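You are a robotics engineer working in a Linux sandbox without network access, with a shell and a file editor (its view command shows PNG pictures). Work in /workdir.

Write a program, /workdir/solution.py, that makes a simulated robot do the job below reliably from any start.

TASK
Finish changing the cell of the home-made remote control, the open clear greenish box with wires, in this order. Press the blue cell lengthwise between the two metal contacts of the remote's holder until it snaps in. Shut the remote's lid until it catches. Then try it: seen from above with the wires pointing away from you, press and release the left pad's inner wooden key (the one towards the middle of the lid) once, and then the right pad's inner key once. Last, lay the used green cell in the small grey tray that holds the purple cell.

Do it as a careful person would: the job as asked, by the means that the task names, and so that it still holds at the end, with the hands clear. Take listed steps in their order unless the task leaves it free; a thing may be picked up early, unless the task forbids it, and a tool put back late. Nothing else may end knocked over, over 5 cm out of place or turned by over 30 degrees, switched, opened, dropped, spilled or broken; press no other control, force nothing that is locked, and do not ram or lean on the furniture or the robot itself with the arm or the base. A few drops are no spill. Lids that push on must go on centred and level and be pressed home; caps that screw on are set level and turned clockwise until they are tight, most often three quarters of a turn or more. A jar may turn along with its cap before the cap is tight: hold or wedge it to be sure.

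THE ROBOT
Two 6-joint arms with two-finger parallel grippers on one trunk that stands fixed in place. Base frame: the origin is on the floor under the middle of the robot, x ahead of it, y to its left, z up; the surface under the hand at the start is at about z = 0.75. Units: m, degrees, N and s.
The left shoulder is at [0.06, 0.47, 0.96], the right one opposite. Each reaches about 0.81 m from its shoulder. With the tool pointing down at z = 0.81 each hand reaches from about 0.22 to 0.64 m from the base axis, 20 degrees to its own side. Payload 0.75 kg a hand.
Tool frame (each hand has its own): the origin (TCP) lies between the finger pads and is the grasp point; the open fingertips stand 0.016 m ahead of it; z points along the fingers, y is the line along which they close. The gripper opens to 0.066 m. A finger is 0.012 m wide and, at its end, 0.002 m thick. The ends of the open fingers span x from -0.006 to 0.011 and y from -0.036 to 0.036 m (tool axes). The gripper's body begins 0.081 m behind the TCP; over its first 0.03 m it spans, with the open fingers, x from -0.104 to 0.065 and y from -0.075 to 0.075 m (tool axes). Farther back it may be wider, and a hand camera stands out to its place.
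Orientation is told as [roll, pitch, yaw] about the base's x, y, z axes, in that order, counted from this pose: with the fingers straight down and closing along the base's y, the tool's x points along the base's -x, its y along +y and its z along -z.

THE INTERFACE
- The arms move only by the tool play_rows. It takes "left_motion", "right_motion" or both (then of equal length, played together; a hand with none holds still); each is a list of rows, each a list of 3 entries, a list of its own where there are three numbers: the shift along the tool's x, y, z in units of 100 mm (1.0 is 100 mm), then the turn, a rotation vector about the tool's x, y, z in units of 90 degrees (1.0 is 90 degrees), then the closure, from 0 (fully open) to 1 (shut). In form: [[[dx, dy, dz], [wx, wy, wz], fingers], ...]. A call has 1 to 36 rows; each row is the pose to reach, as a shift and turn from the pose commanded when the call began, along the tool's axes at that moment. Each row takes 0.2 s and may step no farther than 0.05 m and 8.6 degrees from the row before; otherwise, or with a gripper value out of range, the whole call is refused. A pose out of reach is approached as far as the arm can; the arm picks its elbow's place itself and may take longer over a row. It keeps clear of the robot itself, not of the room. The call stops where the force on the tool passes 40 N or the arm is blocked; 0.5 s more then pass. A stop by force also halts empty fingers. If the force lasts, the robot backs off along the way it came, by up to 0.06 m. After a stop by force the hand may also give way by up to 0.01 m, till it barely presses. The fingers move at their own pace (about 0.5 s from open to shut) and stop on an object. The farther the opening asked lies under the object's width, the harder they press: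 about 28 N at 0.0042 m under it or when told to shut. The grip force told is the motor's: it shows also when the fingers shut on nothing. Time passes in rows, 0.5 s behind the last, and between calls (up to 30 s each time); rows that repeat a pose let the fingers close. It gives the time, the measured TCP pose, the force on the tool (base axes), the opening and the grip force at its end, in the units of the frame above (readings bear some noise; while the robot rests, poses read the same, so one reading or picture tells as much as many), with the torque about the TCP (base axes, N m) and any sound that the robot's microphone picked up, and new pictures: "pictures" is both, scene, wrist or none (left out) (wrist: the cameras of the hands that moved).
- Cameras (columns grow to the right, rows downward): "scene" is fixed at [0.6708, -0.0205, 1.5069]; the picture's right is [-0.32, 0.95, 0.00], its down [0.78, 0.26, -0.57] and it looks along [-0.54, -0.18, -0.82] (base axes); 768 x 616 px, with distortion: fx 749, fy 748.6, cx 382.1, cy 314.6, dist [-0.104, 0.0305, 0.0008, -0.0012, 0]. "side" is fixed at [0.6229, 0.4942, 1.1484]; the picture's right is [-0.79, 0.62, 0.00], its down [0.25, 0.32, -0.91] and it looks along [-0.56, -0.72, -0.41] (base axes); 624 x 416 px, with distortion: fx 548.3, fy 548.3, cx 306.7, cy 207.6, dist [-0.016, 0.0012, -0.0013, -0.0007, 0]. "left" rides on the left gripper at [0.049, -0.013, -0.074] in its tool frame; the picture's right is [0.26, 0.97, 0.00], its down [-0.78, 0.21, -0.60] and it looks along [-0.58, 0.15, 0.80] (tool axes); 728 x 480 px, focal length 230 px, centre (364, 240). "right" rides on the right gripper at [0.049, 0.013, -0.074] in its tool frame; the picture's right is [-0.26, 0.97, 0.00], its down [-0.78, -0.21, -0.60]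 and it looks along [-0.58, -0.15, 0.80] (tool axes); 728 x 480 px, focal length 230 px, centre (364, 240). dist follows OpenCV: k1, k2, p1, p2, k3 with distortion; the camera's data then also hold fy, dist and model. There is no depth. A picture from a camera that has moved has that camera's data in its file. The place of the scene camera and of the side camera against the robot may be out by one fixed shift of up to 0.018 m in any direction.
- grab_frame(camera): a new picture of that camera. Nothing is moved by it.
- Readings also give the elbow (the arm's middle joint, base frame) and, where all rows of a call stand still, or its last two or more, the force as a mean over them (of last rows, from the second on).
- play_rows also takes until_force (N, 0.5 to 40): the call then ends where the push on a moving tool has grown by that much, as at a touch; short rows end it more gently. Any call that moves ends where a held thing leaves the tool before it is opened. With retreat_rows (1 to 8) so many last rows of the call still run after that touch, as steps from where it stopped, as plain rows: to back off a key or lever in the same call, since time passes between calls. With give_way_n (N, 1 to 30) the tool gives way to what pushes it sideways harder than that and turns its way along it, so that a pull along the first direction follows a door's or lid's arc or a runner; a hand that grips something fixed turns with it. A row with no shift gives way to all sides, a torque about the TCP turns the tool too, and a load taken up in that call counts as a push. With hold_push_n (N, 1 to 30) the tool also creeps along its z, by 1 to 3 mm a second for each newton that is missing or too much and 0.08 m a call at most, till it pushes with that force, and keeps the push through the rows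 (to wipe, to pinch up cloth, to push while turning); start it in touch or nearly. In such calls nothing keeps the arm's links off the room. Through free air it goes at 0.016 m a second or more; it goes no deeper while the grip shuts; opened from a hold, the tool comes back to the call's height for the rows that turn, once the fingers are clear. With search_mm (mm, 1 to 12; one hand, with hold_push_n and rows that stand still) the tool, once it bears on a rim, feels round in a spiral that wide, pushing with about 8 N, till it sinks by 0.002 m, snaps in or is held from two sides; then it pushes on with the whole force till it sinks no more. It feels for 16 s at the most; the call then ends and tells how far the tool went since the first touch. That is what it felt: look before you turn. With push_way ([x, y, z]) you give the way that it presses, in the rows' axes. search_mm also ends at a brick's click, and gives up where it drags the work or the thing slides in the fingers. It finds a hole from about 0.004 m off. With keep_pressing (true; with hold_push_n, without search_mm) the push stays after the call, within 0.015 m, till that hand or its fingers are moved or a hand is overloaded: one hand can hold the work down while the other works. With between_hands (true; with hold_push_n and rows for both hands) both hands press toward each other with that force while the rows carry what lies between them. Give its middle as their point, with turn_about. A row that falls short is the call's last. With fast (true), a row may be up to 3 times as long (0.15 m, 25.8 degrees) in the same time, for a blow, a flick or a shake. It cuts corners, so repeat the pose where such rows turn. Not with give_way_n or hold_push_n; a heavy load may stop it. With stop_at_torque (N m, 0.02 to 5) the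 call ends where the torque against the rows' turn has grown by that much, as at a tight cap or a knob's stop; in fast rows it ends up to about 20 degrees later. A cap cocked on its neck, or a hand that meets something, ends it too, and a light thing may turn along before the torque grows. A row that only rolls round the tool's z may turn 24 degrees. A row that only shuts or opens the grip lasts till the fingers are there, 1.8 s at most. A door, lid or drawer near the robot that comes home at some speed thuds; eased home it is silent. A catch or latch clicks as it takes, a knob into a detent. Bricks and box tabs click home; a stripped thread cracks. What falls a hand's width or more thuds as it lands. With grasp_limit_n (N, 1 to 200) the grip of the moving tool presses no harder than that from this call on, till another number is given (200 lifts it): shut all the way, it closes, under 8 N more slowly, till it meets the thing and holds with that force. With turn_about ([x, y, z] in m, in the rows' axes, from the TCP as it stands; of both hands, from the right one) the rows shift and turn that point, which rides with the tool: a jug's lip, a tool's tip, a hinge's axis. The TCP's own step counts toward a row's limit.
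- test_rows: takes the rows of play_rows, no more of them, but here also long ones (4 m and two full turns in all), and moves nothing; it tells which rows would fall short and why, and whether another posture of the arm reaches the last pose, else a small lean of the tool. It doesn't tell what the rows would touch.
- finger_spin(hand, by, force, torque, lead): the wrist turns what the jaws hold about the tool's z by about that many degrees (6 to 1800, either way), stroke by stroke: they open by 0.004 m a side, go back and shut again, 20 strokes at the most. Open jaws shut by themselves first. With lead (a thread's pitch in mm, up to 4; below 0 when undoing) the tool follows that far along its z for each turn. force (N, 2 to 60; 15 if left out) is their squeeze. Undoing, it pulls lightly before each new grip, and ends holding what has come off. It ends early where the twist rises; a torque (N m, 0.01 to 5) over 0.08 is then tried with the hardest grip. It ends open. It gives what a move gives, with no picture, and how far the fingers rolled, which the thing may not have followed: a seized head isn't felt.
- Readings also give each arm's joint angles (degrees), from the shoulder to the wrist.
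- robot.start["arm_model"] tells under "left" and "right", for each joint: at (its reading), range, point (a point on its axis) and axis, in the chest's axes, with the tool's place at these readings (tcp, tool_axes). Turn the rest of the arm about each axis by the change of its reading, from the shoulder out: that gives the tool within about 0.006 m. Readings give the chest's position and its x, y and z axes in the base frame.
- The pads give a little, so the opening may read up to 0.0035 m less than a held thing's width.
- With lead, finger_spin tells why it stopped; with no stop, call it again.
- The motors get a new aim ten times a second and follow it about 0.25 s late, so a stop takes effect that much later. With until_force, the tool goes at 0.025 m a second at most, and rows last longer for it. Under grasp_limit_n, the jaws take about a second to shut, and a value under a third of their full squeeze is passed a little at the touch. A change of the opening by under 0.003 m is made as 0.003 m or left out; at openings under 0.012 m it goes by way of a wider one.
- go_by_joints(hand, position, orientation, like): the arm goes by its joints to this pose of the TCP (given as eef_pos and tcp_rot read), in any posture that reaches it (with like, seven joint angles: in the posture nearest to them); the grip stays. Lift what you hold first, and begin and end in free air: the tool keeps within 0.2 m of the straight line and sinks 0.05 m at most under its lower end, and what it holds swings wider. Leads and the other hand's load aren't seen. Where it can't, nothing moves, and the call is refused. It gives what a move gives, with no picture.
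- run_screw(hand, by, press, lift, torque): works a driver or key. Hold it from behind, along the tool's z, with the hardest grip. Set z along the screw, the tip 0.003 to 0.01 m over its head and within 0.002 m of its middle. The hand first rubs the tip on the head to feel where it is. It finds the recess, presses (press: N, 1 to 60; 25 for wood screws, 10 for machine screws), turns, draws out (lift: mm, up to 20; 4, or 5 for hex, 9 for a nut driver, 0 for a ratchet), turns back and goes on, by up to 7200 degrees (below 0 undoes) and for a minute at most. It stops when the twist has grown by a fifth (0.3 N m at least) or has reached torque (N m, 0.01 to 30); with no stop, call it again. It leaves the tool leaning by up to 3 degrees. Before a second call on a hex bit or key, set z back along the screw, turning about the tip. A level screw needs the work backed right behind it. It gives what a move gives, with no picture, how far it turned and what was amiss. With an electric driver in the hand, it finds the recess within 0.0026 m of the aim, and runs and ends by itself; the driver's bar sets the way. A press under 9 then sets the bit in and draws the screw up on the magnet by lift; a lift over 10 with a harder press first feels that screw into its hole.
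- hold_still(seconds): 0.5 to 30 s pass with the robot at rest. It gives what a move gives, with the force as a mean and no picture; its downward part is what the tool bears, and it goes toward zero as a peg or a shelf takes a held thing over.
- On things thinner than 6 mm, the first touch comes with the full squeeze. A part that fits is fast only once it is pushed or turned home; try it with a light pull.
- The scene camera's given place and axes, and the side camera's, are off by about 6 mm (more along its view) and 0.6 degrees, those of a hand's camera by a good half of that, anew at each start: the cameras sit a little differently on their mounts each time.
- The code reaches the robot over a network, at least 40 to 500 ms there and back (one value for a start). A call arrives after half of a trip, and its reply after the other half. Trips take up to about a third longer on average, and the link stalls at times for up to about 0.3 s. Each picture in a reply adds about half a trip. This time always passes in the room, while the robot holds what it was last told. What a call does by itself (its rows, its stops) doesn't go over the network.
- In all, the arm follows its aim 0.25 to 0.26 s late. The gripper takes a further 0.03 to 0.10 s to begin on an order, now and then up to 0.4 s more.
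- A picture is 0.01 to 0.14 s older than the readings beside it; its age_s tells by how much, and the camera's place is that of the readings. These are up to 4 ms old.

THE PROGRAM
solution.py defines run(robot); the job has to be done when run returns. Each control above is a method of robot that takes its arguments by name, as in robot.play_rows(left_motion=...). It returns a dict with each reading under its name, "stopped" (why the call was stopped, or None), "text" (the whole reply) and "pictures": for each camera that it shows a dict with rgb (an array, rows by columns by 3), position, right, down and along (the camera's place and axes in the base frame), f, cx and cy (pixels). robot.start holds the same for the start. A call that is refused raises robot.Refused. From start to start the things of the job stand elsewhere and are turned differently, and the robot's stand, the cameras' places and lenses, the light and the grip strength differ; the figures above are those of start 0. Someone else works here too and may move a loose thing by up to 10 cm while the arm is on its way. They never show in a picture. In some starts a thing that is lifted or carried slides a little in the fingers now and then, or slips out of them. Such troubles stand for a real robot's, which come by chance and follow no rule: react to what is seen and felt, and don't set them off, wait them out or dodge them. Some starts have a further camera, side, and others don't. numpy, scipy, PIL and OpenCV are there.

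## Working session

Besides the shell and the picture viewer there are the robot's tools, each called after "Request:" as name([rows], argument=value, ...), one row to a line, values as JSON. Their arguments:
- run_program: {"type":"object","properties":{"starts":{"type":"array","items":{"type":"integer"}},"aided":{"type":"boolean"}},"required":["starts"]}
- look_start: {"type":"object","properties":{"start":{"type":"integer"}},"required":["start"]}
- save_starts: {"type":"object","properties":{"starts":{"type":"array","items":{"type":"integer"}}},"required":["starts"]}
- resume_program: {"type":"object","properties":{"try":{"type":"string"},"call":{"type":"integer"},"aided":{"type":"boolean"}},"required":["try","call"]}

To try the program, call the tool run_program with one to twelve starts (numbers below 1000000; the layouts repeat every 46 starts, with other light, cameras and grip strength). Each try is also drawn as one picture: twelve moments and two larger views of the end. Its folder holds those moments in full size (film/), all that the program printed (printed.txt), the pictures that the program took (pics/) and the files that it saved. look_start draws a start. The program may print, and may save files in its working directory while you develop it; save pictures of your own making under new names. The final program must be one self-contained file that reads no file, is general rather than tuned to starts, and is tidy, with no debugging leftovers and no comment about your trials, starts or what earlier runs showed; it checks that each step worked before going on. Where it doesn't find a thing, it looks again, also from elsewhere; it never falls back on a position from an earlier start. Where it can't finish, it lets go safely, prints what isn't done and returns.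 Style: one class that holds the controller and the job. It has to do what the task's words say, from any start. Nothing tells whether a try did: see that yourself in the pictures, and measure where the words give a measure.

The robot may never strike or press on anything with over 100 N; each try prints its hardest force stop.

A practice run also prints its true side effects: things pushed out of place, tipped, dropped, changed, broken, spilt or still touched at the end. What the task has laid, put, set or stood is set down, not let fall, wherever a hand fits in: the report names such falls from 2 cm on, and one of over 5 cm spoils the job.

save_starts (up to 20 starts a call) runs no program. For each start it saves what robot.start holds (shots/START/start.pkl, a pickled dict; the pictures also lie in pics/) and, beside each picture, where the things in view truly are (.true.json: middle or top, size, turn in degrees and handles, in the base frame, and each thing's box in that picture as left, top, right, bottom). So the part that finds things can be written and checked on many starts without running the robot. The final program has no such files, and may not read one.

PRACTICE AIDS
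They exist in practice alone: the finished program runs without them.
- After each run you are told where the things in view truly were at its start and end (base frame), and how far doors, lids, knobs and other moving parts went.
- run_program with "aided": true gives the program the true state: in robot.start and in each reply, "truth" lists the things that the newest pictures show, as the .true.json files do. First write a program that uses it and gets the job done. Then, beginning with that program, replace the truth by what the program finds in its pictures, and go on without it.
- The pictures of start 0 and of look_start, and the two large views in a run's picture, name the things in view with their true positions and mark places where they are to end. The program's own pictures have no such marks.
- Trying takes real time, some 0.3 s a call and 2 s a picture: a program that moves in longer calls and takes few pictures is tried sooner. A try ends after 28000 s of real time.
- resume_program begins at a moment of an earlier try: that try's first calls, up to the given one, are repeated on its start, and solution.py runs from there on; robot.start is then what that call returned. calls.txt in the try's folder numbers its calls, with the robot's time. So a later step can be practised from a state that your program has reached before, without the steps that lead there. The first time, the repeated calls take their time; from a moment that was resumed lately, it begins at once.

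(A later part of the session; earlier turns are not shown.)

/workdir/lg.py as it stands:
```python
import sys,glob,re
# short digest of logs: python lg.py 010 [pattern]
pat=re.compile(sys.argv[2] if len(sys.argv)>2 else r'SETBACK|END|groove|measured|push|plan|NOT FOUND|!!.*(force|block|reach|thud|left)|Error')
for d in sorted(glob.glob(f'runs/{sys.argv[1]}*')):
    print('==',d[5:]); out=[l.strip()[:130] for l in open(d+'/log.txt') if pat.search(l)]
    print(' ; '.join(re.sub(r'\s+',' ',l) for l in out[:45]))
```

Request:
run_program(starts=[1,6,31,15,16,25], aided=true)

```text
start 1: the program ran to its end; ended at 356 s after 218 calls; force stops 0; side effects: none; picture: runs/019_start1/film.png
truly, at the start (base frame, m): remote control middle [0.603, 0.1, 0.76], turned -55.0 degrees; remote control lid middle [0.552, 0.066, 0.792], turned to 120.2 degrees (shut 0.0, open 125.0); left pad inner key middle [0.536, 0.076, 0.795], slid to -0.0 (shut 0.0, open 0.002); right pad inner key middle [0.559, 0.043, 0.797], slid to -0.0 (shut 0.0, open 0.002); lithium cell middle [0.371, 0.071, 0.757], turned 175.0 degrees; cell tray top [0.44, 0.15, 0.753], turned -90.0 degrees; craft stick offcut middle [0.475, 0.352, 0.751], turned 10.0 degrees; lithium cell middle [0.464, 0.15, 0.761], turned -89.0 degrees; cell tray middle [0.44, 0.15, 0.757], turned -90.0 degrees; lithium cell middle [0.4, -0.12, 0.757], turned -90.0 degrees; left pad outer key middle [0.52, 0.099, 0.797], slid to -0.0 (shut 0.0, open 0.002); craft stick middle [0.54, 0.316, 0.751], turned -82.0 degrees; craft stick middle [0.54, 0.235, 0.751], turned -87.0 degrees; craft stick middle [0.547, 0.262, 0.751], turned -80.0 degrees; left pad forward key middle [0.522, 0.083, 0.808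], slid to -0.0 (shut 0.0, open 0.002); craft stick middle [0.554, 0.289, 0.751], turned -87.0 degrees
truly, at the end (base frame, m): remote control middle [0.603, 0.11, 0.76], turned -58.0 degrees; remote control lid middle [0.601, 0.11, 0.77], turned to -0.0 degrees (shut 0.0, open 125.0); left pad inner key middle [0.597, 0.129, 0.775], slid to -0.0 (shut 0.0, open 0.002); right pad inner key middle [0.62, 0.095, 0.775], slid to -0.0 (shut 0.0, open 0.002); lithium cell middle [0.44, 0.149, 0.761], turned 90.0 degrees; cell tray top [0.44, 0.15, 0.753], turned -90.0 degrees; wire snippet middle [0.465, -0.419, 0.751], turned -20.0 degrees; craft stick offcut middle [0.475, 0.352, 0.751], turned 10.0 degrees; spare motor middle [0.49, -0.46, 0.758], turned -110.0 degrees; spare motor middle [0.485, -0.36, 0.758], turned -30.0 degrees; craft stick offcut middle [0.475, 0.55, 0.751], turned -18.0 degrees; wire snippet middle [0.51, -0.329, 0.751], turned -70.0 degrees; solder coil middle [0.54, -0.39, 0.754], turned -90.0 degrees; cardboard plate middle [0.55, 0.44, 0.751], turned -86.0 degrees; craft stick middle [0.54, 0.316, 0.751], turned -82.0 degrees; craft stick middle [0.554, 0.289, 0.751], turned -87.0 degrees
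truly, parts that move: remote control lid turns from 0 (shut) to 125 (open) degrees: 120.2 at the start, -0 to 123 on the way, -0 at the end; left pad inner key slides from 0 (shut) to 2 (open) mm: -0 at the start, -0 to -0 on the way, -0 at the end; right pad inner key slides from 0 (shut) to 2 (open) mm: -0 at the start, -0 to -0 on the way, -0 at the end; left pad outer key slides from 0 (shut) to 2 (open) mm: -0 at the start, -0 to -0 on the way, -0 at the end; left pad forward key slides from 0 (shut) to 2 (open) mm: -0 at the start, -0 to -0 on the way, -0 at the end; right pad forward key slides from 0 (shut) to 2 (open) mm: -0 at the start, -0 to -0 on the way, -0 at the end; right pad reverse key slides from 0 (shut) to 2 (open) mm: -0 at the start, -0 to -0 on the way, -0 at the end; left pad reverse key slides from 0 (shut) to 2 (open) mm: -0 at the start, -0 to -0 on the way, -0 at the end
Setback: the remote is not where it was.
The job is done.

start 6: the program ran to its end; ended at 391 s after 242 calls; force stops 5, the hardest at 40 N; side effects: none; picture: runs/019_start6/film.png
truly, at the start (base frame, m): remote control middle [0.567, 0.044, 0.76], turned -4.0 degrees; remote control lid middle [0.562, -0.017, 0.792], turned to 120.2 degrees (shut 0.0, open 125.0); left pad inner key middle [0.544, -0.024, 0.795], slid to -0.0 (shut 0.0, open 0.002); right pad inner key middle [0.584, -0.027, 0.797], slid to -0.0 (shut 0.0, open 0.002); lithium cell middle [0.299, 0.008, 0.757], turned -3.0 degrees; cell tray top [0.39, 0.1, 0.753], turned -90.0 degrees; lithium cell middle [0.35, -0.17, 0.757], turned -90.0 degrees; left pad forward key middle [0.53, -0.03, 0.808], slid to -0.0 (shut 0.0, open 0.002); left pad outer key middle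 [0.516, -0.022, 0.797], slid to -0.0 (shut 0.0, open 0.002); craft stick offcut middle [0.425, 0.302, 0.751], turned 10.0 degrees; lithium cell middle [0.414, 0.1, 0.761], turned -89.0 degrees; craft stick middle [0.49, 0.185, 0.751], turned -87.0 degrees; craft stick middle [0.497, 0.212, 0.751], turned -80.0 degrees; craft stick middle [0.49, 0.266, 0.751], turned -82.0 degrees; cell tray middle [0.39, 0.1, 0.757], turned -90.0 degrees; craft stick middle [0.504, 0.239, 0.751], turned -87.0 degrees
truly, at the end (base frame, m): remote control middle [0.557, 0.026, 0.76], turned -10.0 degrees; remote control lid middle [0.556, 0.025, 0.77], turned to -0.0 degrees (shut 0.0, open 125.0); left pad inner key middle [0.54, 0.035, 0.775], slid to -0.0 (shut 0.0, open 0.002); right pad inner key middle [0.58, 0.029, 0.775], slid to -0.0 (shut 0.0, open 0.002); lithium cell middle [0.391, 0.098, 0.761], turned -91.0 degrees; cell tray top [0.39, 0.1, 0.753], turned -90.0 degrees; spare motor middle [0.435, -0.41, 0.758], turned -30.0 degrees; craft stick offcut middle [0.425, 0.5, 0.751], turned -18.0 degrees; spare motor middle [0.44, -0.51, 0.758], turned -110.0 degrees; craft stick offcut middle [0.425, 0.302, 0.751], turned 10.0 degrees; solder coil middle [0.49, -0.44, 0.754], turned -90.0 degrees; cardboard plate middle [0.5, 0.39, 0.751], turned -86.0 degrees; craft stick middle [0.49, 0.266, 0.751], turned -82.0 degrees; cardboard plate middle [0.5, 0.57, 0.751], turned -97.0 degrees; brass tip cleaner middle [0.575, -0.415, 0.761], turned -90.0 degrees; craft stick middle [0.504, 0.239, 0.751], turned -87.0 degrees
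truly, parts that move: remote control lid turns from 0 (shut) to 125 (open) degrees: 120.2 at the start, -0 to 124.5 on the way, -0 at the end; left pad inner key slides from 0 (shut) to 2 (open) mm: -0 at the start, -0 to -0 on the way, -0 at the end; right pad inner key slides from 0 (shut) to 2 (open) mm: -0 at the start, -0 to -0 on the way, -0 at the end; left pad forward key slides from 0 (shut) to 2 (open) mm: -0 at the start, -0 to -0 on the way, -0 at the end; left pad outer key slides from 0 (shut) to 2 (open) mm: -0 at the start, -0 to -0 on the way, -0 at the end; left pad reverse key slides from 0 (shut) to 2 (open) mm: -0 at the start, -0 to -0 on the way, -0 at the end; right pad forward key slides from 0 (shut) to 2 (open) mm: -0 at the start, -0 to -0 on the way, -0 at the end; test button slides from 0 (shut) to 2 (open) mm: -0 at the start, -0 to -0 on the way, -0 at the end
Setback: the left arm was stopped (stopped in row 8 (left hand): the force on the tool passed its limit at 40 N (the readings are from after the stop); the commanded pose is now the measured one).
Setback: the left arm was stopped (stopped in row 5 (left hand): the force on the tool passed its limit at 40 N (the readings are from after the stop); the commanded pose is now the measured one).
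The job is done.

start 31: the program ran to its end; ended at 692 s after 359 calls; force stops 11, the hardest at 40 N; side effects: remote was dropped, not set down; picture: runs/019_start31/film.png
truly, at the start (base frame, m): remote control middle [0.465, -0.027, 0.76], turned 110.0 degrees; remote control lid middle [0.523, -0.007, 0.792], turned to 121.1 degrees (shut 0.0, open 125.0); left pad inner key middle [0.537, -0.02, 0.795], slid to -0.0 (shut 0.0, open 0.002); right pad inner key middle [0.523, 0.018, 0.796], slid to -0.0 (shut 0.0, open 0.002); lithium cell middle [0.302, 0.051, 0.757], turned -80.0 degrees; cell tray top [0.39, 0.1, 0.753], turned -90.0 degrees; lithium cell middle [0.414, 0.1, 0.761], turned -89.0 degrees; cell tray middle [0.39, 0.1, 0.757], turned -90.0 degrees; right pad forward key middle [0.526, 0.032, 0.808], slid to -0.0 (shut 0.0, open 0.002); right pad outer key middle [0.514, 0.041, 0.796], slid to -0.0 (shut 0.0, open 0.002); near small motor flag middle [0.41, -0.007, 0.759], turned to 2.7 degrees (shut 0.0, open 360.0); near small motor middle [0.411, -0.011, 0.76], turned 16.0 degrees; lithium cell middle [0.35, -0.17, 0.757], turned -90.0 degrees; blue and red wire middle [0.313, -0.027, 0.753]; far gear motor middle [0.359, -0.032, 0.755], turned -81.0 degrees; green and black wire middle [0.312, -0.029, 0.753]
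truly, at the end (base frame, m): remote control middle [0.555, -0.163, 0.766], turned -150.0 degrees; remote control lid middle [0.554, -0.16, 0.777], turned to -0.0 degrees (shut 0.0, open 125.0); left pad inner key middle [0.572, -0.156, 0.783], slid to -0.0 (shut 0.0, open 0.002); right pad inner key middle [0.538, -0.178, 0.783], slid to -0.0 (shut 0.0, open 0.002); lithium cell middle [0.39, 0.097, 0.761], turned 90.0 degrees; cell tray top [0.39, 0.1, 0.753], turned -90.0 degrees; spare motor middle [0.435, -0.41, 0.758], turned -30.0 degrees; craft stick offcut middle [0.425, 0.5, 0.751], turned -18.0 degrees; spare motor middle [0.44, -0.51, 0.758], turned -110.0 degrees; craft stick offcut middle [0.425, 0.302, 0.751], turned 10.0 degrees; wire snippet middle [0.46, -0.38, 0.751], turned -70.0 degrees; solder coil middle [0.49, -0.44, 0.754], turned -90.0 degrees; cardboard plate middle [0.5, 0.39, 0.751], turned -86.0 degrees; craft stick middle [0.49, 0.266, 0.751], turned -82.0 degrees; cardboard plate middle [0.5, 0.57, 0.751], turned -97.0 degrees; far gear motor middle [0.41, -0.169, 0.756], turned 7.0 degrees
truly, parts that move: remote control lid turns from 0 (shut) to 125 (open) degrees: 121.1 at the start, -0 to 125 on the way, -0 at the end; left pad inner key slides from 0 (shut) to 2 (open) mm: -0 at the start, -0 to -0 on the way, -0 at the end; right pad inner key slides from 0 (shut) to 2 (open) mm: -0 at the start, -0 to -0 on the way, -0 at the end; right pad forward key slides from 0 (shut) to 2 (open) mm: -0 at the start, -0 to -0 on the way, -0 at the end; right pad outer key slides from 0 (shut) to 2 (open) mm: -0 at the start, -0 to -0 on the way, -0 at the end; near small motor flag turns from 0 (shut) to 360 (open) degrees: 2.7 at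 the start, 2.7 to 39.1 on the way, 39.1 at the end; far gear motor flag turns from 0 (shut) to 360 (open) degrees: -0 at the start, -0 to -0 on the way, -0 at the end; far small motor flag turns from 0 (shut) to 360 (open) degrees: -0 at the start, -3.3 to 51049.2 on the way, 51049.2 at the end
Setback: the remote is not where it was.
Setback: the right arm was stopped (stopped in row 5 (right hand): the force on the tool passed its limit at 40 N (the readings are from after the stop); the commanded pose is now the measured one).
Setback: the right arm was stopped (stopped in row 4 (right hand): the force on the tool passed its limit at 40 N (the readings are from after the stop); the commanded pose is now the measured one).
The job is done.

start 15: the program ran to its end; ended at 288 s after 186 calls; force stops 0; side effects: none; picture: runs/019_start15/film.png
truly, at the start (base frame, m): remote control middle [0.501, 0.025, 0.76], turned 6.0 degrees; remote control lid middle [0.506, -0.036, 0.792], turned to 120.2 degrees (shut 0.0, open 125.0); left pad inner key middle [0.49, -0.045, 0.795], slid to -0.0 (shut 0.0, open 0.002); right pad inner key middle [0.53, -0.042, 0.797], slid to -0.0 (shut 0.0, open 0.002); lithium cell middle [0.349, 0.096, 0.757], turned 30.0 degrees; cell tray top [0.44, 0.15, 0.753], turned -90.0 degrees; left pad forward key middle [0.477, -0.054, 0.808], slid to -0.0 (shut 0.0, open 0.002); lithium cell middle [0.4, -0.12, 0.757], turned -90.0 degrees; left pad outer key middle [0.462, -0.049, 0.797], slid to -0.0 (shut 0.0, open 0.002); cell tray middle [0.44, 0.15, 0.757], turned -90.0 degrees; lithium cell middle [0.464, 0.15, 0.761], turned -89.0 degrees; left pad reverse key middle [0.475, -0.041, 0.785],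 slid to -0.0 (shut 0.0, open 0.002); right pad forward key middle [0.543, -0.047, 0.809], slid to -0.0 (shut 0.0, open 0.002); far small motor middle [0.503, 0.118, 0.758], turned -176.0 degrees; far small motor flag middle [0.503, 0.113, 0.758], turned to -0.0 degrees (shut 0.0, open 360.0); right pad outer key middle [0.555, -0.039, 0.796], slid to -0.0 (shut 0.0, open 0.002)
truly, at the end (base frame, m): remote control middle [0.478, 0.027, 0.76], turned 1.0 degrees; remote control lid middle [0.477, 0.025, 0.77], turned to -0.0 degrees (shut 0.0, open 125.0); left pad inner key middle [0.459, 0.031, 0.775], slid to -0.0 (shut 0.0, open 0.002); right pad inner key middle [0.5, 0.034, 0.775], slid to -0.0 (shut 0.0, open 0.002); lithium cell middle [0.441, 0.147, 0.761], turned 89.0 degrees; cell tray top [0.439, 0.15, 0.753], turned -90.0 degrees; craft stick offcut middle [0.475, 0.352, 0.751], turned 10.0 degrees; spare motor middle [0.49, -0.46, 0.758], turned -110.0 degrees; spare motor middle [0.485, -0.36, 0.758], turned -30.0 degrees; craft stick offcut middle [0.475, 0.55, 0.751], turned -18.0 degrees; solder coil middle [0.54, -0.39, 0.754], turned -90.0 degrees; cardboard plate middle [0.55, 0.44, 0.751], turned -86.0 degrees; craft stick middle [0.54, 0.316, 0.751], turned -82.0 degrees; pliers middle [0.504, -0.632, 0.756], turned -78.0 degrees; craft stick middle [0.554, 0.289, 0.751], turned -87.0 degrees; craft stick middle [0.547, 0.262, 0.751], turned -80.0 degrees
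truly, parts that move: remote control lid turns from 0 (shut) to 125 (open) degrees: 120.2 at the start, -0 to 125 on the way, -0 at the end; left pad inner key slides from 0 (shut) to 2 (open) mm: -0 at the start, -0 to -0 on the way, -0 at the end; right pad inner key slides from 0 (shut) to 2 (open) mm: -0 at the start, -0 to -0 on the way, -0 at the end; left pad forward key slides from 0 (shut) to 2 (open) mm: -0 at the start, -0 to -0 on the way, -0 at the end; left pad outer key slides from 0 (shut) to 2 (open) mm: -0 at the start, -0 to -0 on the way, -0 at the end; left pad reverse key slides from 0 (shut) to 2 (open) mm: -0 at the start, -0 to -0 on the way, -0 at the end; right pad forward key slides from 0 (shut) to 2 (open) mm: -0 at the start, -0 to -0 on the way, -0 at the end; far small motor flag turns from 0 (shut) to 360 (open) degrees: -0 at the start, -0 to 35426.3 on the way, 35426.3 at the end
The job is done.

start 16: the program ran to its end; ended at 305 s after 208 calls; force stops 0; side effects: none; picture: runs/019_start16/film.png
truly, at the start (base frame, m): remote control middle [0.555, 0.03, 0.76], turned -169.0 degrees; remote control lid middle [0.544, 0.09, 0.792], turned to 120.2 degrees (shut 0.0, open 125.0); left pad inner key middle [0.559, 0.101, 0.795], slid to -0.0 (shut 0.0, open 0.002); right pad inner key middle [0.519, 0.094, 0.797], slid to -0.0 (shut 0.0, open 0.002); lithium cell middle [0.314, -0.003, 0.757], turned -3.0 degrees; cell tray top [0.39, 0.1, 0.753], turned -90.0 degrees; lithium cell middle [0.35, -0.17, 0.757], turned -90.0 degrees; near gear motor middle [0.475, -0.033, 0.755], turned 32.0 degrees; near gear motor flag middle [0.463, -0.014, 0.755], turned to 0.0 degrees (shut 0.0, open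 360.0); near small motor middle [0.493, -0.025, 0.758], turned 14.0 degrees; near small motor flag middle [0.492, -0.02, 0.758], turned to -0.0 degrees (shut 0.0, open 360.0); cell tray middle [0.39, 0.1, 0.757], turned -90.0 degrees; lithium cell middle [0.414, 0.1, 0.761], turned -89.0 degrees; right pad forward key middle [0.506, 0.098, 0.809], slid to -0.0 (shut 0.0, open 0.002); right pad outer key middle [0.495, 0.089, 0.796], slid to -0.0 (shut 0.0, open 0.002); far gear motor middle [0.543, -0.075, 0.755], turned 5.0 degrees
truly, at the end (base frame, m): remote control middle [0.565, 0.023, 0.76], turned -174.0 degrees; remote control lid middle [0.566, 0.025, 0.77], turned to -0.0 degrees (shut 0.0, open 125.0); left pad inner key middle [0.584, 0.02, 0.775], slid to -0.0 (shut 0.0, open 0.002); right pad inner key middle [0.544, 0.014, 0.775], slid to -0.0 (shut 0.0, open 0.002); lithium cell middle [0.391, 0.095, 0.761], turned -90.0 degrees; cell tray top [0.39, 0.1, 0.753], turned -90.0 degrees; spare motor middle [0.435, -0.41, 0.758], turned -30.0 degrees; craft stick offcut middle [0.425, 0.5, 0.751], turned -18.0 degrees; spare motor middle [0.44, -0.51, 0.758], turned -110.0 degrees; craft stick offcut middle [0.425, 0.302, 0.751], turned 10.0 degrees; solder coil middle [0.49, -0.44, 0.754], turned -90.0 degrees; cardboard plate middle [0.5, 0.39, 0.751], turned -86.0 degrees; craft stick middle [0.49, 0.266, 0.751], turned -82.0 degrees; cardboard plate middle [0.5, 0.57, 0.751], turned -97.0 degrees; brass tip cleaner middle [0.575, -0.415, 0.761], turned -90.0 degrees; craft stick middle [0.504, 0.239, 0.751], turned -87.0 degrees
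truly, parts that move: remote control lid turns from 0 (shut) to 125 (open) degrees: 120.2 at the start, -0 to 122.6 on the way, -0 at the end; left pad inner key slides from 0 (shut) to 2 (open) mm: -0 at the start, -0 to -0 on the way, -0 at the end; right pad inner key slides from 0 (shut) to 2 (open) mm: -0 at the start, -0 to -0 on the way, -0 at the end; near gear motor flag turns from 0 (shut) to 360 (open) degrees: 0 at the start, 0 to 0 on the way, 0 at the end; near small motor flag turns from 0 (shut) to 360 (open) degrees: -0 at the start, -0 to 45336.7 on the way, 45336.7 at the end; right pad forward key slides from 0 (shut) to 2 (open) mm: -0 at the start, -0 to -0 on the way, -0 at the end; right pad outer key slides from 0 (shut) to 2 (open) mm: -0 at the start, -0 to -0 on the way, -0 at the end; far gear motor flag turns from 0 (shut) to 360 (open) degrees: -0 at the start, -0 to -0 on the way, -0 at the end
The job is done.

start 25: the program ran to its end; ended at 586 s after 468 calls; force stops 1, the hardest at 40 N; side effects: remote was dropped, not set down; picture: runs/019_start25/film.png
truly, at the start (base frame, m): remote control middle [0.565, 0.044, 0.76], turned -57.0 degrees; remote control lid middle [0.513, 0.012, 0.792], turned to 120.2 degrees (shut 0.0, open 125.0); left pad inner key middle [0.497, 0.022, 0.795], slid to -0.0 (shut 0.0, open 0.002); right pad inner key middle [0.519, -0.012, 0.797], slid to -0.0 (shut 0.0, open 0.002); lithium cell middle [0.296, 0.055, 0.757], turned 142.0 degrees; cell tray top [0.39, 0.1, 0.753], turned -90.0 degrees; lithium cell middle [0.414, 0.1, 0.761], turned -89.0 degrees; cell tray middle [0.39, 0.1, 0.757], turned -90.0 degrees; left pad outer key middle [0.482, 0.045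, 0.797], slid to -0.0 (shut 0.0, open 0.002); left pad forward key middle [0.484, 0.03, 0.808], slid to -0.0 (shut 0.0, open 0.002); craft stick offcut middle [0.425, 0.302, 0.751], turned 10.0 degrees; craft stick middle [0.49, 0.185, 0.751], turned -87.0 degrees; craft stick middle [0.497, 0.212, 0.751], turned -80.0 degrees; craft stick middle [0.49, 0.266, 0.751], turned -82.0 degrees; craft stick middle [0.504, 0.239, 0.751], turned -87.0 degrees; left pad reverse key middle [0.495, 0.038, 0.785], slid to -0.0 (shut 0.0, open 0.002)
truly, at the end (base frame, m): remote control middle [0.341, 0.223, 0.763], turned 0.0 degrees; remote control lid middle [0.34, 0.222, 0.774], turned to -0.0 degrees (shut 0.0, open 125.0); left pad inner key middle [0.322, 0.228, 0.779], slid to -0.0 (shut 0.0, open 0.002); right pad inner key middle [0.363, 0.23, 0.779], slid to -0.0 (shut 0.0, open 0.002); lithium cell middle [0.387, 0.102, 0.761], turned 90.0 degrees; cell tray top [0.388, 0.098, 0.753], turned -89.0 degrees; far gear motor middle [0.317, 0.387, 0.755], turned 11.0 degrees; near small motor middle [0.311, 0.361, 0.758], turned 32.0 degrees; far small motor middle [0.376, 0.372, 0.759], turned -68.0 degrees; far small motor flag middle [0.381, 0.374, 0.759], turned to -41197.5 degrees (shut 0.0, open 360.0); craft stick offcut middle [0.391, 0.398, 0.751], turned 54.0 degrees; green and black wire middle [0.379, 0.313, 0.761]; blue and red wire middle [0.38, 0.312, 0.761]; near gear motor middle [0.33, 0.292, 0.757], turned 101.0 degrees; spare motor middle [0.435, -0.41, 0.758], turned -30.0 degrees; wire snippet middle [0.415, -0.469, 0.751], turned -20.0 degrees
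truly, parts that move: remote control lid turns from 0 (shut) to 125 (open) degrees: 120.2 at the start, -0 to 125 on the way, -0 at the end; left pad inner key slides from 0 (shut) to 2 (open) mm: -0 at the start, -0 to -0 on the way, -0 at the end; right pad inner key slides from 0 (shut) to 2 (open) mm: -0 at the start, -0 to -0 on the way, -0 at the end; left pad outer key slides from 0 (shut) to 2 (open) mm: -0 at the start, -0 to -0 on the way, -0 at the end; left pad forward key slides from 0 (shut) to 2 (open) mm: -0 at the start, -0 to -0 on the way, -0 at the end; left pad reverse key slides from 0 (shut) to 2 (open) mm: -0 at the start, -0 to -0 on the way, -0 at the end; right pad forward key slides from 0 (shut) to 2 (open) mm: -0 at the start, -0 to -0 on the way, -0 at the end; right pad outer key slides from 0 (shut) to 2 (open) mm: -0 at the start, -0 to -0 on the way, -0 at the end
Setback: the blue cell did not snap in.
Setback: the blue cell has slid in the fingers.
Setback: the remote is not where it was.
Setback: the blue cell is not in the remote.
Setback: the left arm was stopped (stopped in row 3 (left hand): the held thing left the tool; the commanded pose is now the measured one).
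The job is done.
```

```bash
cd /workdir; python lg.py 019 'HELD|measured|push (12|17|22|27) |SETBACK|END|plan|LEADS|!!.*force' | sed 's/stopped in row [0-9]* ([a-z]* hand): the force on the tool passed its limit at 40 N[^;]*/F40/g' | cut -c1-1900
```

```text
== 019_start1
plan right total 0.8 here 0.0 side -1.0 off -0 pitch -4 roll 0 ; plan left total 2.1 here 0.6 side -1.0 off 1 pitch 16 roll 5 ; HELD [ 3.5 -22.7 19.5] 10.6 tips 13.2 ; HELD [ -3.8 -23.3 17.8] 8.9 tips 11.6 ; HELD [ 4.1 -23.4 17.9] 10.2 tips 12.5 ; HELD [ -1.7 -22.7 16.1] 7.0 tips 10.8 ; HELD [ -1.8 -22.7 15.6] 5.9 tips 10.3 ; measured 0.94 [ 0.5 -22.4 13. ] [57. -0.7 6.1] ; push 12 'snap' lean 23 ; SETBACK 170.8 RuntimeError('the remote is not where it was') ; measured 1.0 [ 0.2 -22.2 9. ] [57.3 -0.3 1.1] ; plan left total 0.0 here 0.0 side 1.0 off 0 pitch 0 roll 0 ; END 355.4 283 87
== 019_start15
plan right total 2.2 here 0.5 side 1.0 off 1 pitch 16 roll 0 ; HELD [ 2.3 -22.7 18.9] 10.4 tips 11.6 ; HELD [ 0.4 -23.7 17. ] 9.1 tips 9.8 ; HELD [ 0.8 -23.8 16.9] 6.6 tips 10.4 ; measured 1.0 [ -0.1 -22. 13.9] [57.3 1.1 -1.9] ; push 12 '' lean 13 ; measured 0.93 [ -0. -22. 10.6] [57.2 0.6 2.4] ; push 17 'snap' lean 16 ; measured 0.95 [ 0.1 -22.1 9.2] [57.3 0.8 -1.4] ; plan left total 0.0 here 0.0 side 1.0 off 0 pitch 0 roll 0 ; END 287.5 246 69
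== 019_start16
plan right total 0.0 here 0.0 side 1.0 off 0 pitch 0 roll 0 ; plan left total 4.1 here 1.2 side -1.0 off 8 pitch -23 roll 0 ; HELD [ 2.7 -20.9 18.4] 6.8 tips 13.5 ; HELD [ -1.5 -19.9 18.1] 5.2 tips 13.1 ; HELD [ -1.1 -19.8 16.5] 3.2 tips 11.4 ; measured 0.93 [ -0.3 -22.3 13.4] [57.2 2.5 2.8] ; push 12 'snap' lean 23 ; measured 0.99 [ -0.1 -22.4 8.8] [57.2 1. -2.3] ; plan left total 0.0 here 0.0 side 1.0 off 0 pitch 0 roll 0 ; END 304.8 245 80
== 019_start25
plan right total 0.1 here 0.0 side -1.0 off -0 pitch -4 roll 0 ; plan left total 2.0 here 0.5 side -1.0 off 1 pitch 16 roll 0 ; HELD [ 4.1 -21.2 20.6] 11.5 tips 14.8 ; HELD [ -3.3 -21. 20.9] 8.3 tips 15.4 ; HELD [ 4.6 -23.1 19.2] 10.6 tips 13.2 ; HELD [ -3.7 -23. 17.9] 8.3 tips 12.1 ; HELD [ 4.3 -22.8 17.9] 10.3 tips 12.9 ; HELD [ 0.3 -22.7 18.4] 7.4 tips 13.5 ; HELD [ 0.1 -23.2 18.4] 6.7 tips 13.6 ; measured 0.99 [ 0.2 -22.8 13.6] [55.9 -0.4 12.8] ; push 12 '' lean 24 ; measured 0.98 [ -0.4 -22.6 13.7] [56.3 0.1 10.7] ; push 17 '' lean 24 ; measured 0.98 [ -0.3 -22.3 14.1] [56.6 0.2 8.8] ; push 22 '' lean 24 ; measured 0.98 [ -0.2 -22. 13.3] [56.2 0.8 11.3] ; !! 184.5 F40; the ; push 27 '' lean 24 ; measured 1.0 [ -0.1 -21.7 13.4] [56.5 1.1 9.5] ; SETBACK 190.6 RuntimeError('the blue cell did not snap in') ; plan left total 4.9 here 3.9 side -1.0 off 2 pitch 20 roll 10 ; SETBACK 240.2 RuntimeError('the blue cell has slid in the fingers') ; plan left total 2.7 here 0.7 side -1.0 off 2 pitch 20 roll 0 ; HELD [ 4.2 -22.8 20.9] 12.0 tips 15.0 ; HELD [ -7.4 -23.8 20.3] 10.7 tips 14.5 ; HELD [ 4.9 -21.7 19.1] 10.2 tips 13.1 ; HELD [ -5.1 -22. 18.4] 8.4 tips 12.4 ; HELD [ 5.4 -22. 18.8] 11.4 tips 12.7 ; HELD [ -2.4 -22.9 17.2] 9.1 tips 11.3 ; HELD [ -2. -23.2 16.3] 7.2 tips 10.4 ; SETBACK 340.3 RuntimeError('the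 remote is not where it was') ; SETBACK 357.5 RuntimeError('the blue cell is not in the remote') ; plan left total 7.3 here 8.1 side -1.0 off 0 pitch 0 roll 10 ; !! 379.4 stopped in row 3 (left hand): the held thing left the tool; the commanded pose is now the measured one {'stops so far': ' ; SETBACK 380.2 RuntimeError('the left arm was stopped (stopped in row 3 (left hand): the held thing left the tool; the commanded po ; plan left total 7.0 here 7.6 side -1.0 off 10 pitch -4 roll 0 ; HELD [ 5.5 -21.5 20.8] 10.8 tips 22.4 ; HELD [ -2.1 -21.4 20. ] 8.1 tips 20.9 ; H
== 019_start31
LEADS 26 [-48.7 -6.8] [-43.5 32. ] ; LEADS 47 [-48.7 19.4] [-11. 32.] ; SETBACK 100.1 RuntimeError('the remote is not where it was') ; LEADS 24 [-48.7 -11.3] [-8. 32.] ; !! 198.5 F40; the ; LEADS 35 [-48.7 20.4] [-13.6 32. ] ; LEADS 4 [-48.7 29.5] [-45.5 32. ] ; !! 289.3 F40; th ; LEADS 9 [-48.7 19.9] [-39.4 32. ] ; plan right total 1.2 here 0.3 side 1.0 off -1 pitch -12 roll 0 ; HELD [ 3.8 -22.2 18. ] 6.2 tips 13.2 ; HELD [ -0.6 -22.6 18.4] 5.5 tips 14.0 ; HELD [ -0.4 -22.7 17.9] 5.3 tips 13.6 ; measured 0.83 [ -1.9 -22.7 13.7] [55.8 1.8 12.8] ; push 12 'snap' lean 17 ; measured 0.87 [ -1.5 -22.4 8.2] [57. 2.1 5.5] ; LEADS 8 [ 47.3 -29.5] [ 47.3 -23.4] ; !! 477.9 F40; the ; !! 481.0 F40; the ; SETBACK 482.1 RuntimeError('the right arm was stopped (stopped in row 5 (right hand): the force on the tool passed its limit at 40 ; !! 516.5 F40; the ; !! 519.6 F40; the ; SETBACK 520.7 RuntimeError('the right arm was stopped (stopped in row 4 (right hand): the force on the tool passed its limit at 40 ; !! 544.7 F40; the ; !! 550.7 F40; the ; !! 556.0 F40; the ; !! 589.2 F40; th ; !! 605.0 F40; the ; plan left total 0.0 here 0.0 side 1.0 off 0 pitch 0 roll 0 ; END 691.6 825 123
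== 019_start6
plan right total 0.0 here 0.0 side 1.0 off 0 pitch 0 roll 0 ; plan left total 4.2 here 0.6 side 1.0 off 1 pitch 8 roll 5 ; HELD [ 5.3 -21.6 20.5] 9.5 tips 11.6 ; HELD [ -2.1 -23.4 18.2] 7.7 tips 10.9 ; HELD [ -1.9 -21.5 17.9] 5.4 tips 10.4 ; measured 0.97 [ 0.1 -22.1 16.3] [57.3 -0.5 -1.4] ; push 12 'snap' lean 22 ; measured 0.8 [ -0. -21.4 11.1] [57.3 -0.6 0.4] ; !! 174.7 stopped in row 4 (left hand): the held thing left the tool; the commanded pose is now the measured one {'stopped in row 4 ; !! 177.0 stopped in row 3 (left hand): the held thing left the tool; the commanded pose is now the measured one {'stopped in row 3 ; !! 190.8 F40; the  ; !! 193.9 F40; the  ; SETBACK 194.9 RuntimeError('the left arm was stopped (F40; !! 214.8 F40; the  ; !! 217.9 F40; the  ; SETBACK 218.9 RuntimeError('the left arm was stopped (F40; !! 235.9 F40; the  ; plan left total 0.0 here 0.0 side 1.0 off 0 pitch 0 roll 0 ; END 390.7 294 84
```

```bash
cd /workdir; for s in 25 1 31 6 16 15; do echo "== $s"; grep -B2 HELD runs/019_start$s/log.txt | grep -E 'remote|move' | sed -E 's/\[0\.[0-9]+(, 0\.[0-9]+)?\] [0-9.]+s//; s/tip\[[^]]*\]//; s/ lid [0-9]+//; s/ +/ /g; s/(left|right) //' | head -$([ $s = 25 ] && echo 24 || echo 9); done
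```

```text
== 25
 28 remote d[0. 0. 0.1] cell[ 4.1 -21.2 20.6] [ 0.4 11.6] true[ 6.6 -21. 20. ] rc [565 44] -57
 29 remote d[-0. 0. 0.] cell[ 4.1 -21.2 20.6] [ 0.4 11.5] true[ 6.6 -21. 20. ] rc [565 44] -57
 move 109.2 6 err [1.8 0.8 0.8] str 0.954 lean 22
 30 remote d[0.5 0.4 0.1] cell[ -3.3 -21. 20.9] [0.7 8.3] true[ -1.4 -20.5 20. ] rc [565 44] -57
 34 remote d[-0.4 -0.6 0.4] cell[ 4.6 -23.1 19.2] [ 0.1 10.6] true[ 7.3 -22.3 18. ] rc [562 47] -58
 35 remote d[-0. 0. -0.] cell[ 4.6 -23.1 19.2] [ 0.1 10.6] true[ 7.3 -22.3 18. ] rc [562 47] -58
 move 118.9 6 err [ 1.4 1. -0.7] str 0.952 lean 21
 36 remote d[ 0.2 0.8 -0.1] cell[ -3.7 -23. 17.9] [0.3 8.3] true[ -0.4 -23.3 17. ] rc [562 48] -58
 40 remote d[-0. -0.3 0.1] cell[ 4.3 -22.8 17.9] [-0.1 10.4] true[ 6.3 -22.5 17. ] rc [560 49] -59
 41 remote d[-0. -0. -0.] cell[ 4.3 -22.8 17.9] [-0.1 10.3] true[ 6.3 -22.5 17. ] rc [560 49] -59
 move 128.7 6 err [2.4 1.1 1.2] str 0.943 lean 21
 42 remote d[-0.5 4.3 0.1] cell[ 0.3 -22.7 18.4] [0.7 7.4] true[ 3.2 -21.8 17. ] rc [558 53] -59
 move 130.3 3 err [ 0.9 -1.3 3.1] str 0.946 lean 20
 43 remote d[ 0.2 -0.3 0.6] cell[ 0.1 -23.2 18.4] [1.3 6.7] true[ 2.7 -22.6 17. ] rc [558 53] -59
 99 remote d[-0.2 -0.4 -0.3] cell[ 4.2 -22.8 20.9] [ 0.1 12. ] true[ 6.7 -22.6 20. ] rc [566 25] -53
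 100 remote d[-0. -0. -0.] cell[ 4.2 -22.8 20.9] [ 0.1 12. ] true[ 6.7 -22.6 20. ] rc [566 25] -53
 move 309.6 6 err [0.8 0.7 0.2] str 0.955 lean 26
 101 remote d[0.5 0.9 0.1] cell[ -7.4 -23.8 20.3] [-0.3 10.7] true[ -1.7 -23.8 20. ] rc [566 25] -53
 105 remote d[-0.7 -0.1 -0.3] cell[ 4.9 -21.6 19.2] [-0.2 10.2] true[ 7.7 -21.7 18. ] rc [564 27] -54
 106 remote d[ 0. -0.1 -0. ] cell[ 4.9 -21.7 19.1] [-0.2 10.2] true[ 7.7 -21.7 18. ] rc [564 27] -54
 move 320.4 6 err [1.4 0.9 0.2] str 0.961 lean 24
 107 remote d[0.6 0.9 0.4] cell[ -5.1 -22. 18.4] [0. 8.4] true[ -0.9 -21.6 17. ] rc [563 28] -54
 111 remote d[-0.1 -0.1 0. ] cell[ 5.5 -21.9 18.7] [-0. 11.4] true[ 8.1 -21.5 18. ] rc [561 30] -55
 112 remote d[ 0. 0.1 -0. ] cell[ 5.4 -22. 18.8] [-0.1 11.4] true[ 8.1 -21.5 18. ] rc [561 30] -55
== 1
 29 remote d[-0.1 -0.6 0.1] cell[ 3.5 -22.8 19.4] [-0.2 10.5] true[ 5.3 -22. 18. ] rc [603 100] -55
 30 remote d[-0. 0. -0.1] cell[ 3.5 -22.7 19.5] [-0.2 10.6] true[ 6.1 -22.6 18. ] rc [603 100] -55
 move 129.9 5 err [-0.7 -0.2 -1. ] str 0.976 lean 20
 31 remote d[-1.1 0.2 0.1] cell[ -3.8 -23.3 17.8] [-0.7 8.9] true[ -0.2 -23. 16. ] rc [602 101] -55
 35 remote d[-0.3 -0.1 0.3] cell[ 4. -23.4 17.9] [-0.1 10.3] true[ 6.5 -22.5 17. ] rc [601 102] -56
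 36 remote d[-0.1 -0. 0. ] cell[ 4.1 -23.4 17.9] [-0.1 10.2] true[ 6.5 -22.5 17. ] rc [601 102] -56
 move 142.9 6 err [-0.4 1.2 -1.4] str 0.961 lean 19
 37 remote d[-2.6 1.8 -0.2] cell[ -1.7 -22.7 16.1] [0. 7.] true[ 0.2 -23. 15. ] rc [598 104] -56
 move 144.8 2 err [-0.3 0.2 -0.5] str 0.963 lean 18
== 31
 62 remote d[-0.9 -0.5 -0.3] cell[ 3.9 -22.2 18.1] [-1. 6.2] true[ 2.6 -22.9 21. ] rc [ 553 -152] -152
 63 remote d[-0.1 -0. 0. ] cell[ 3.8 -22.2 18. ] [-1. 6.2] true[ 2.6 -22.9 21. ] rc [ 553 -152] -152
 move 388.3 6 err [ 0.5 -0.4 1.7] str 0.977 lean 15
 64 remote d[ 5.1 1.2 -0. ] cell[ -0.6 -22.6 18.4] [0.7 5.5] true[ -0.2 -23.3 22. ] rc [ 558 -151] -154
 move 391.4 3 err [ 0. -0.4 1.9] str 0.981 lean 15
 65 remote d[2.3 0.1 0. ] cell[ -0.4 -22.7 17.9] [1.3 5.3] true[ -1.6 -23.7 21. ] rc [ 560 -151] -154
== 6
 27 remote d[-0.2 -0.1 -0.3] cell[ 5.3 -21.5 20.6] [-0.4 9.6] true[ 4.5 -21.7 20. ] rc [567 44] -4
 28 remote d[ 0.1 0.1 -0. ] cell[ 5.3 -21.6 20.5] [-0.4 9.5] true[ 5.6 -22.7 20. ] rc [567 44] -4
 move 128.9 7 err [-2. -1.5 -1. ] str 0.977 lean 23
 29 remote d[-3.7 0.4 -0.2] cell[ -2.1 -23.4 18.2] [1. 7.7] true[ -1. -23.2 19. ] rc [563 44] -5
 move 130.9 2 err [ 0.6 0.5 -0.4] str 0.979 lean 23
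 30 remote d[-0.7 -0. 0. ] cell[ -1.9 -21.5 17.9] [1.4 5.4] true[ -1.2 -21.2 19. ] rc [563 44] -5
== 16
 27 remote d[ 0.2 -0.2 -0.1] cell[ 2.7 -20.9 18.4] [0.1 6.9] true[ 4.2 -20.2 18. ] rc [555 29] -169
 28 remote d[-0. 0. -0.] cell[ 2.7 -20.9 18.4] [0.1 6.8] true[ 4.2 -20.2 18. ] rc [555 29] -169
 move 114.3 5 err [ 0.2 -2.4 0.7] str 0.979 lean 18
 29 remote d[ 5.4 -1.1 -0. ] cell[ -1.5 -19.9 18.1] [1.2 5.2] true[ -0.3 -19.2 18. ] rc [560 28] -170
 move 115.8 2 err [ 1.1 -0.2 -0.1] str 0.986 lean 20
 30 remote d[ 5.7 -0.1 -0.3] cell[ -1.1 -19.8 16.5] [2.8 3.2] true[ -1. -19.1 16. ] rc [565 28] -171
== 15
 20 remote d[0.2 0.6 0.2] cell[ 2.3 -22.7 18.9] [-0.3 10.5] true[ 1.7 -22.3 18. ] rc [501 25] 6
 21 remote d[-0. -0. -0.] cell[ 2.3 -22.7 18.9] [-0.4 10.4] true[ 1.7 -22.3 18. ] rc [501 25] 6
 move 77.3 5 err [ 2.1 -1.5 -1.5] str 0.969 lean 25
 22 remote d[-2.9 -1.9 -0.1] cell[ 0.4 -23.7 17. ] [-0.5 9.1] true[ 0.2 -23.2 16. ] rc [498 23] 7
 move 78.8 2 err [1.9 0.9 1.9] str 0.970 lean 21
 23 remote d[-1.3 -0.4 0.5] cell[ 0.8 -23.8 16.9] [-0.3 6.6] true[ 0.2 -23.2 17. ] rc [497 22] 7
```

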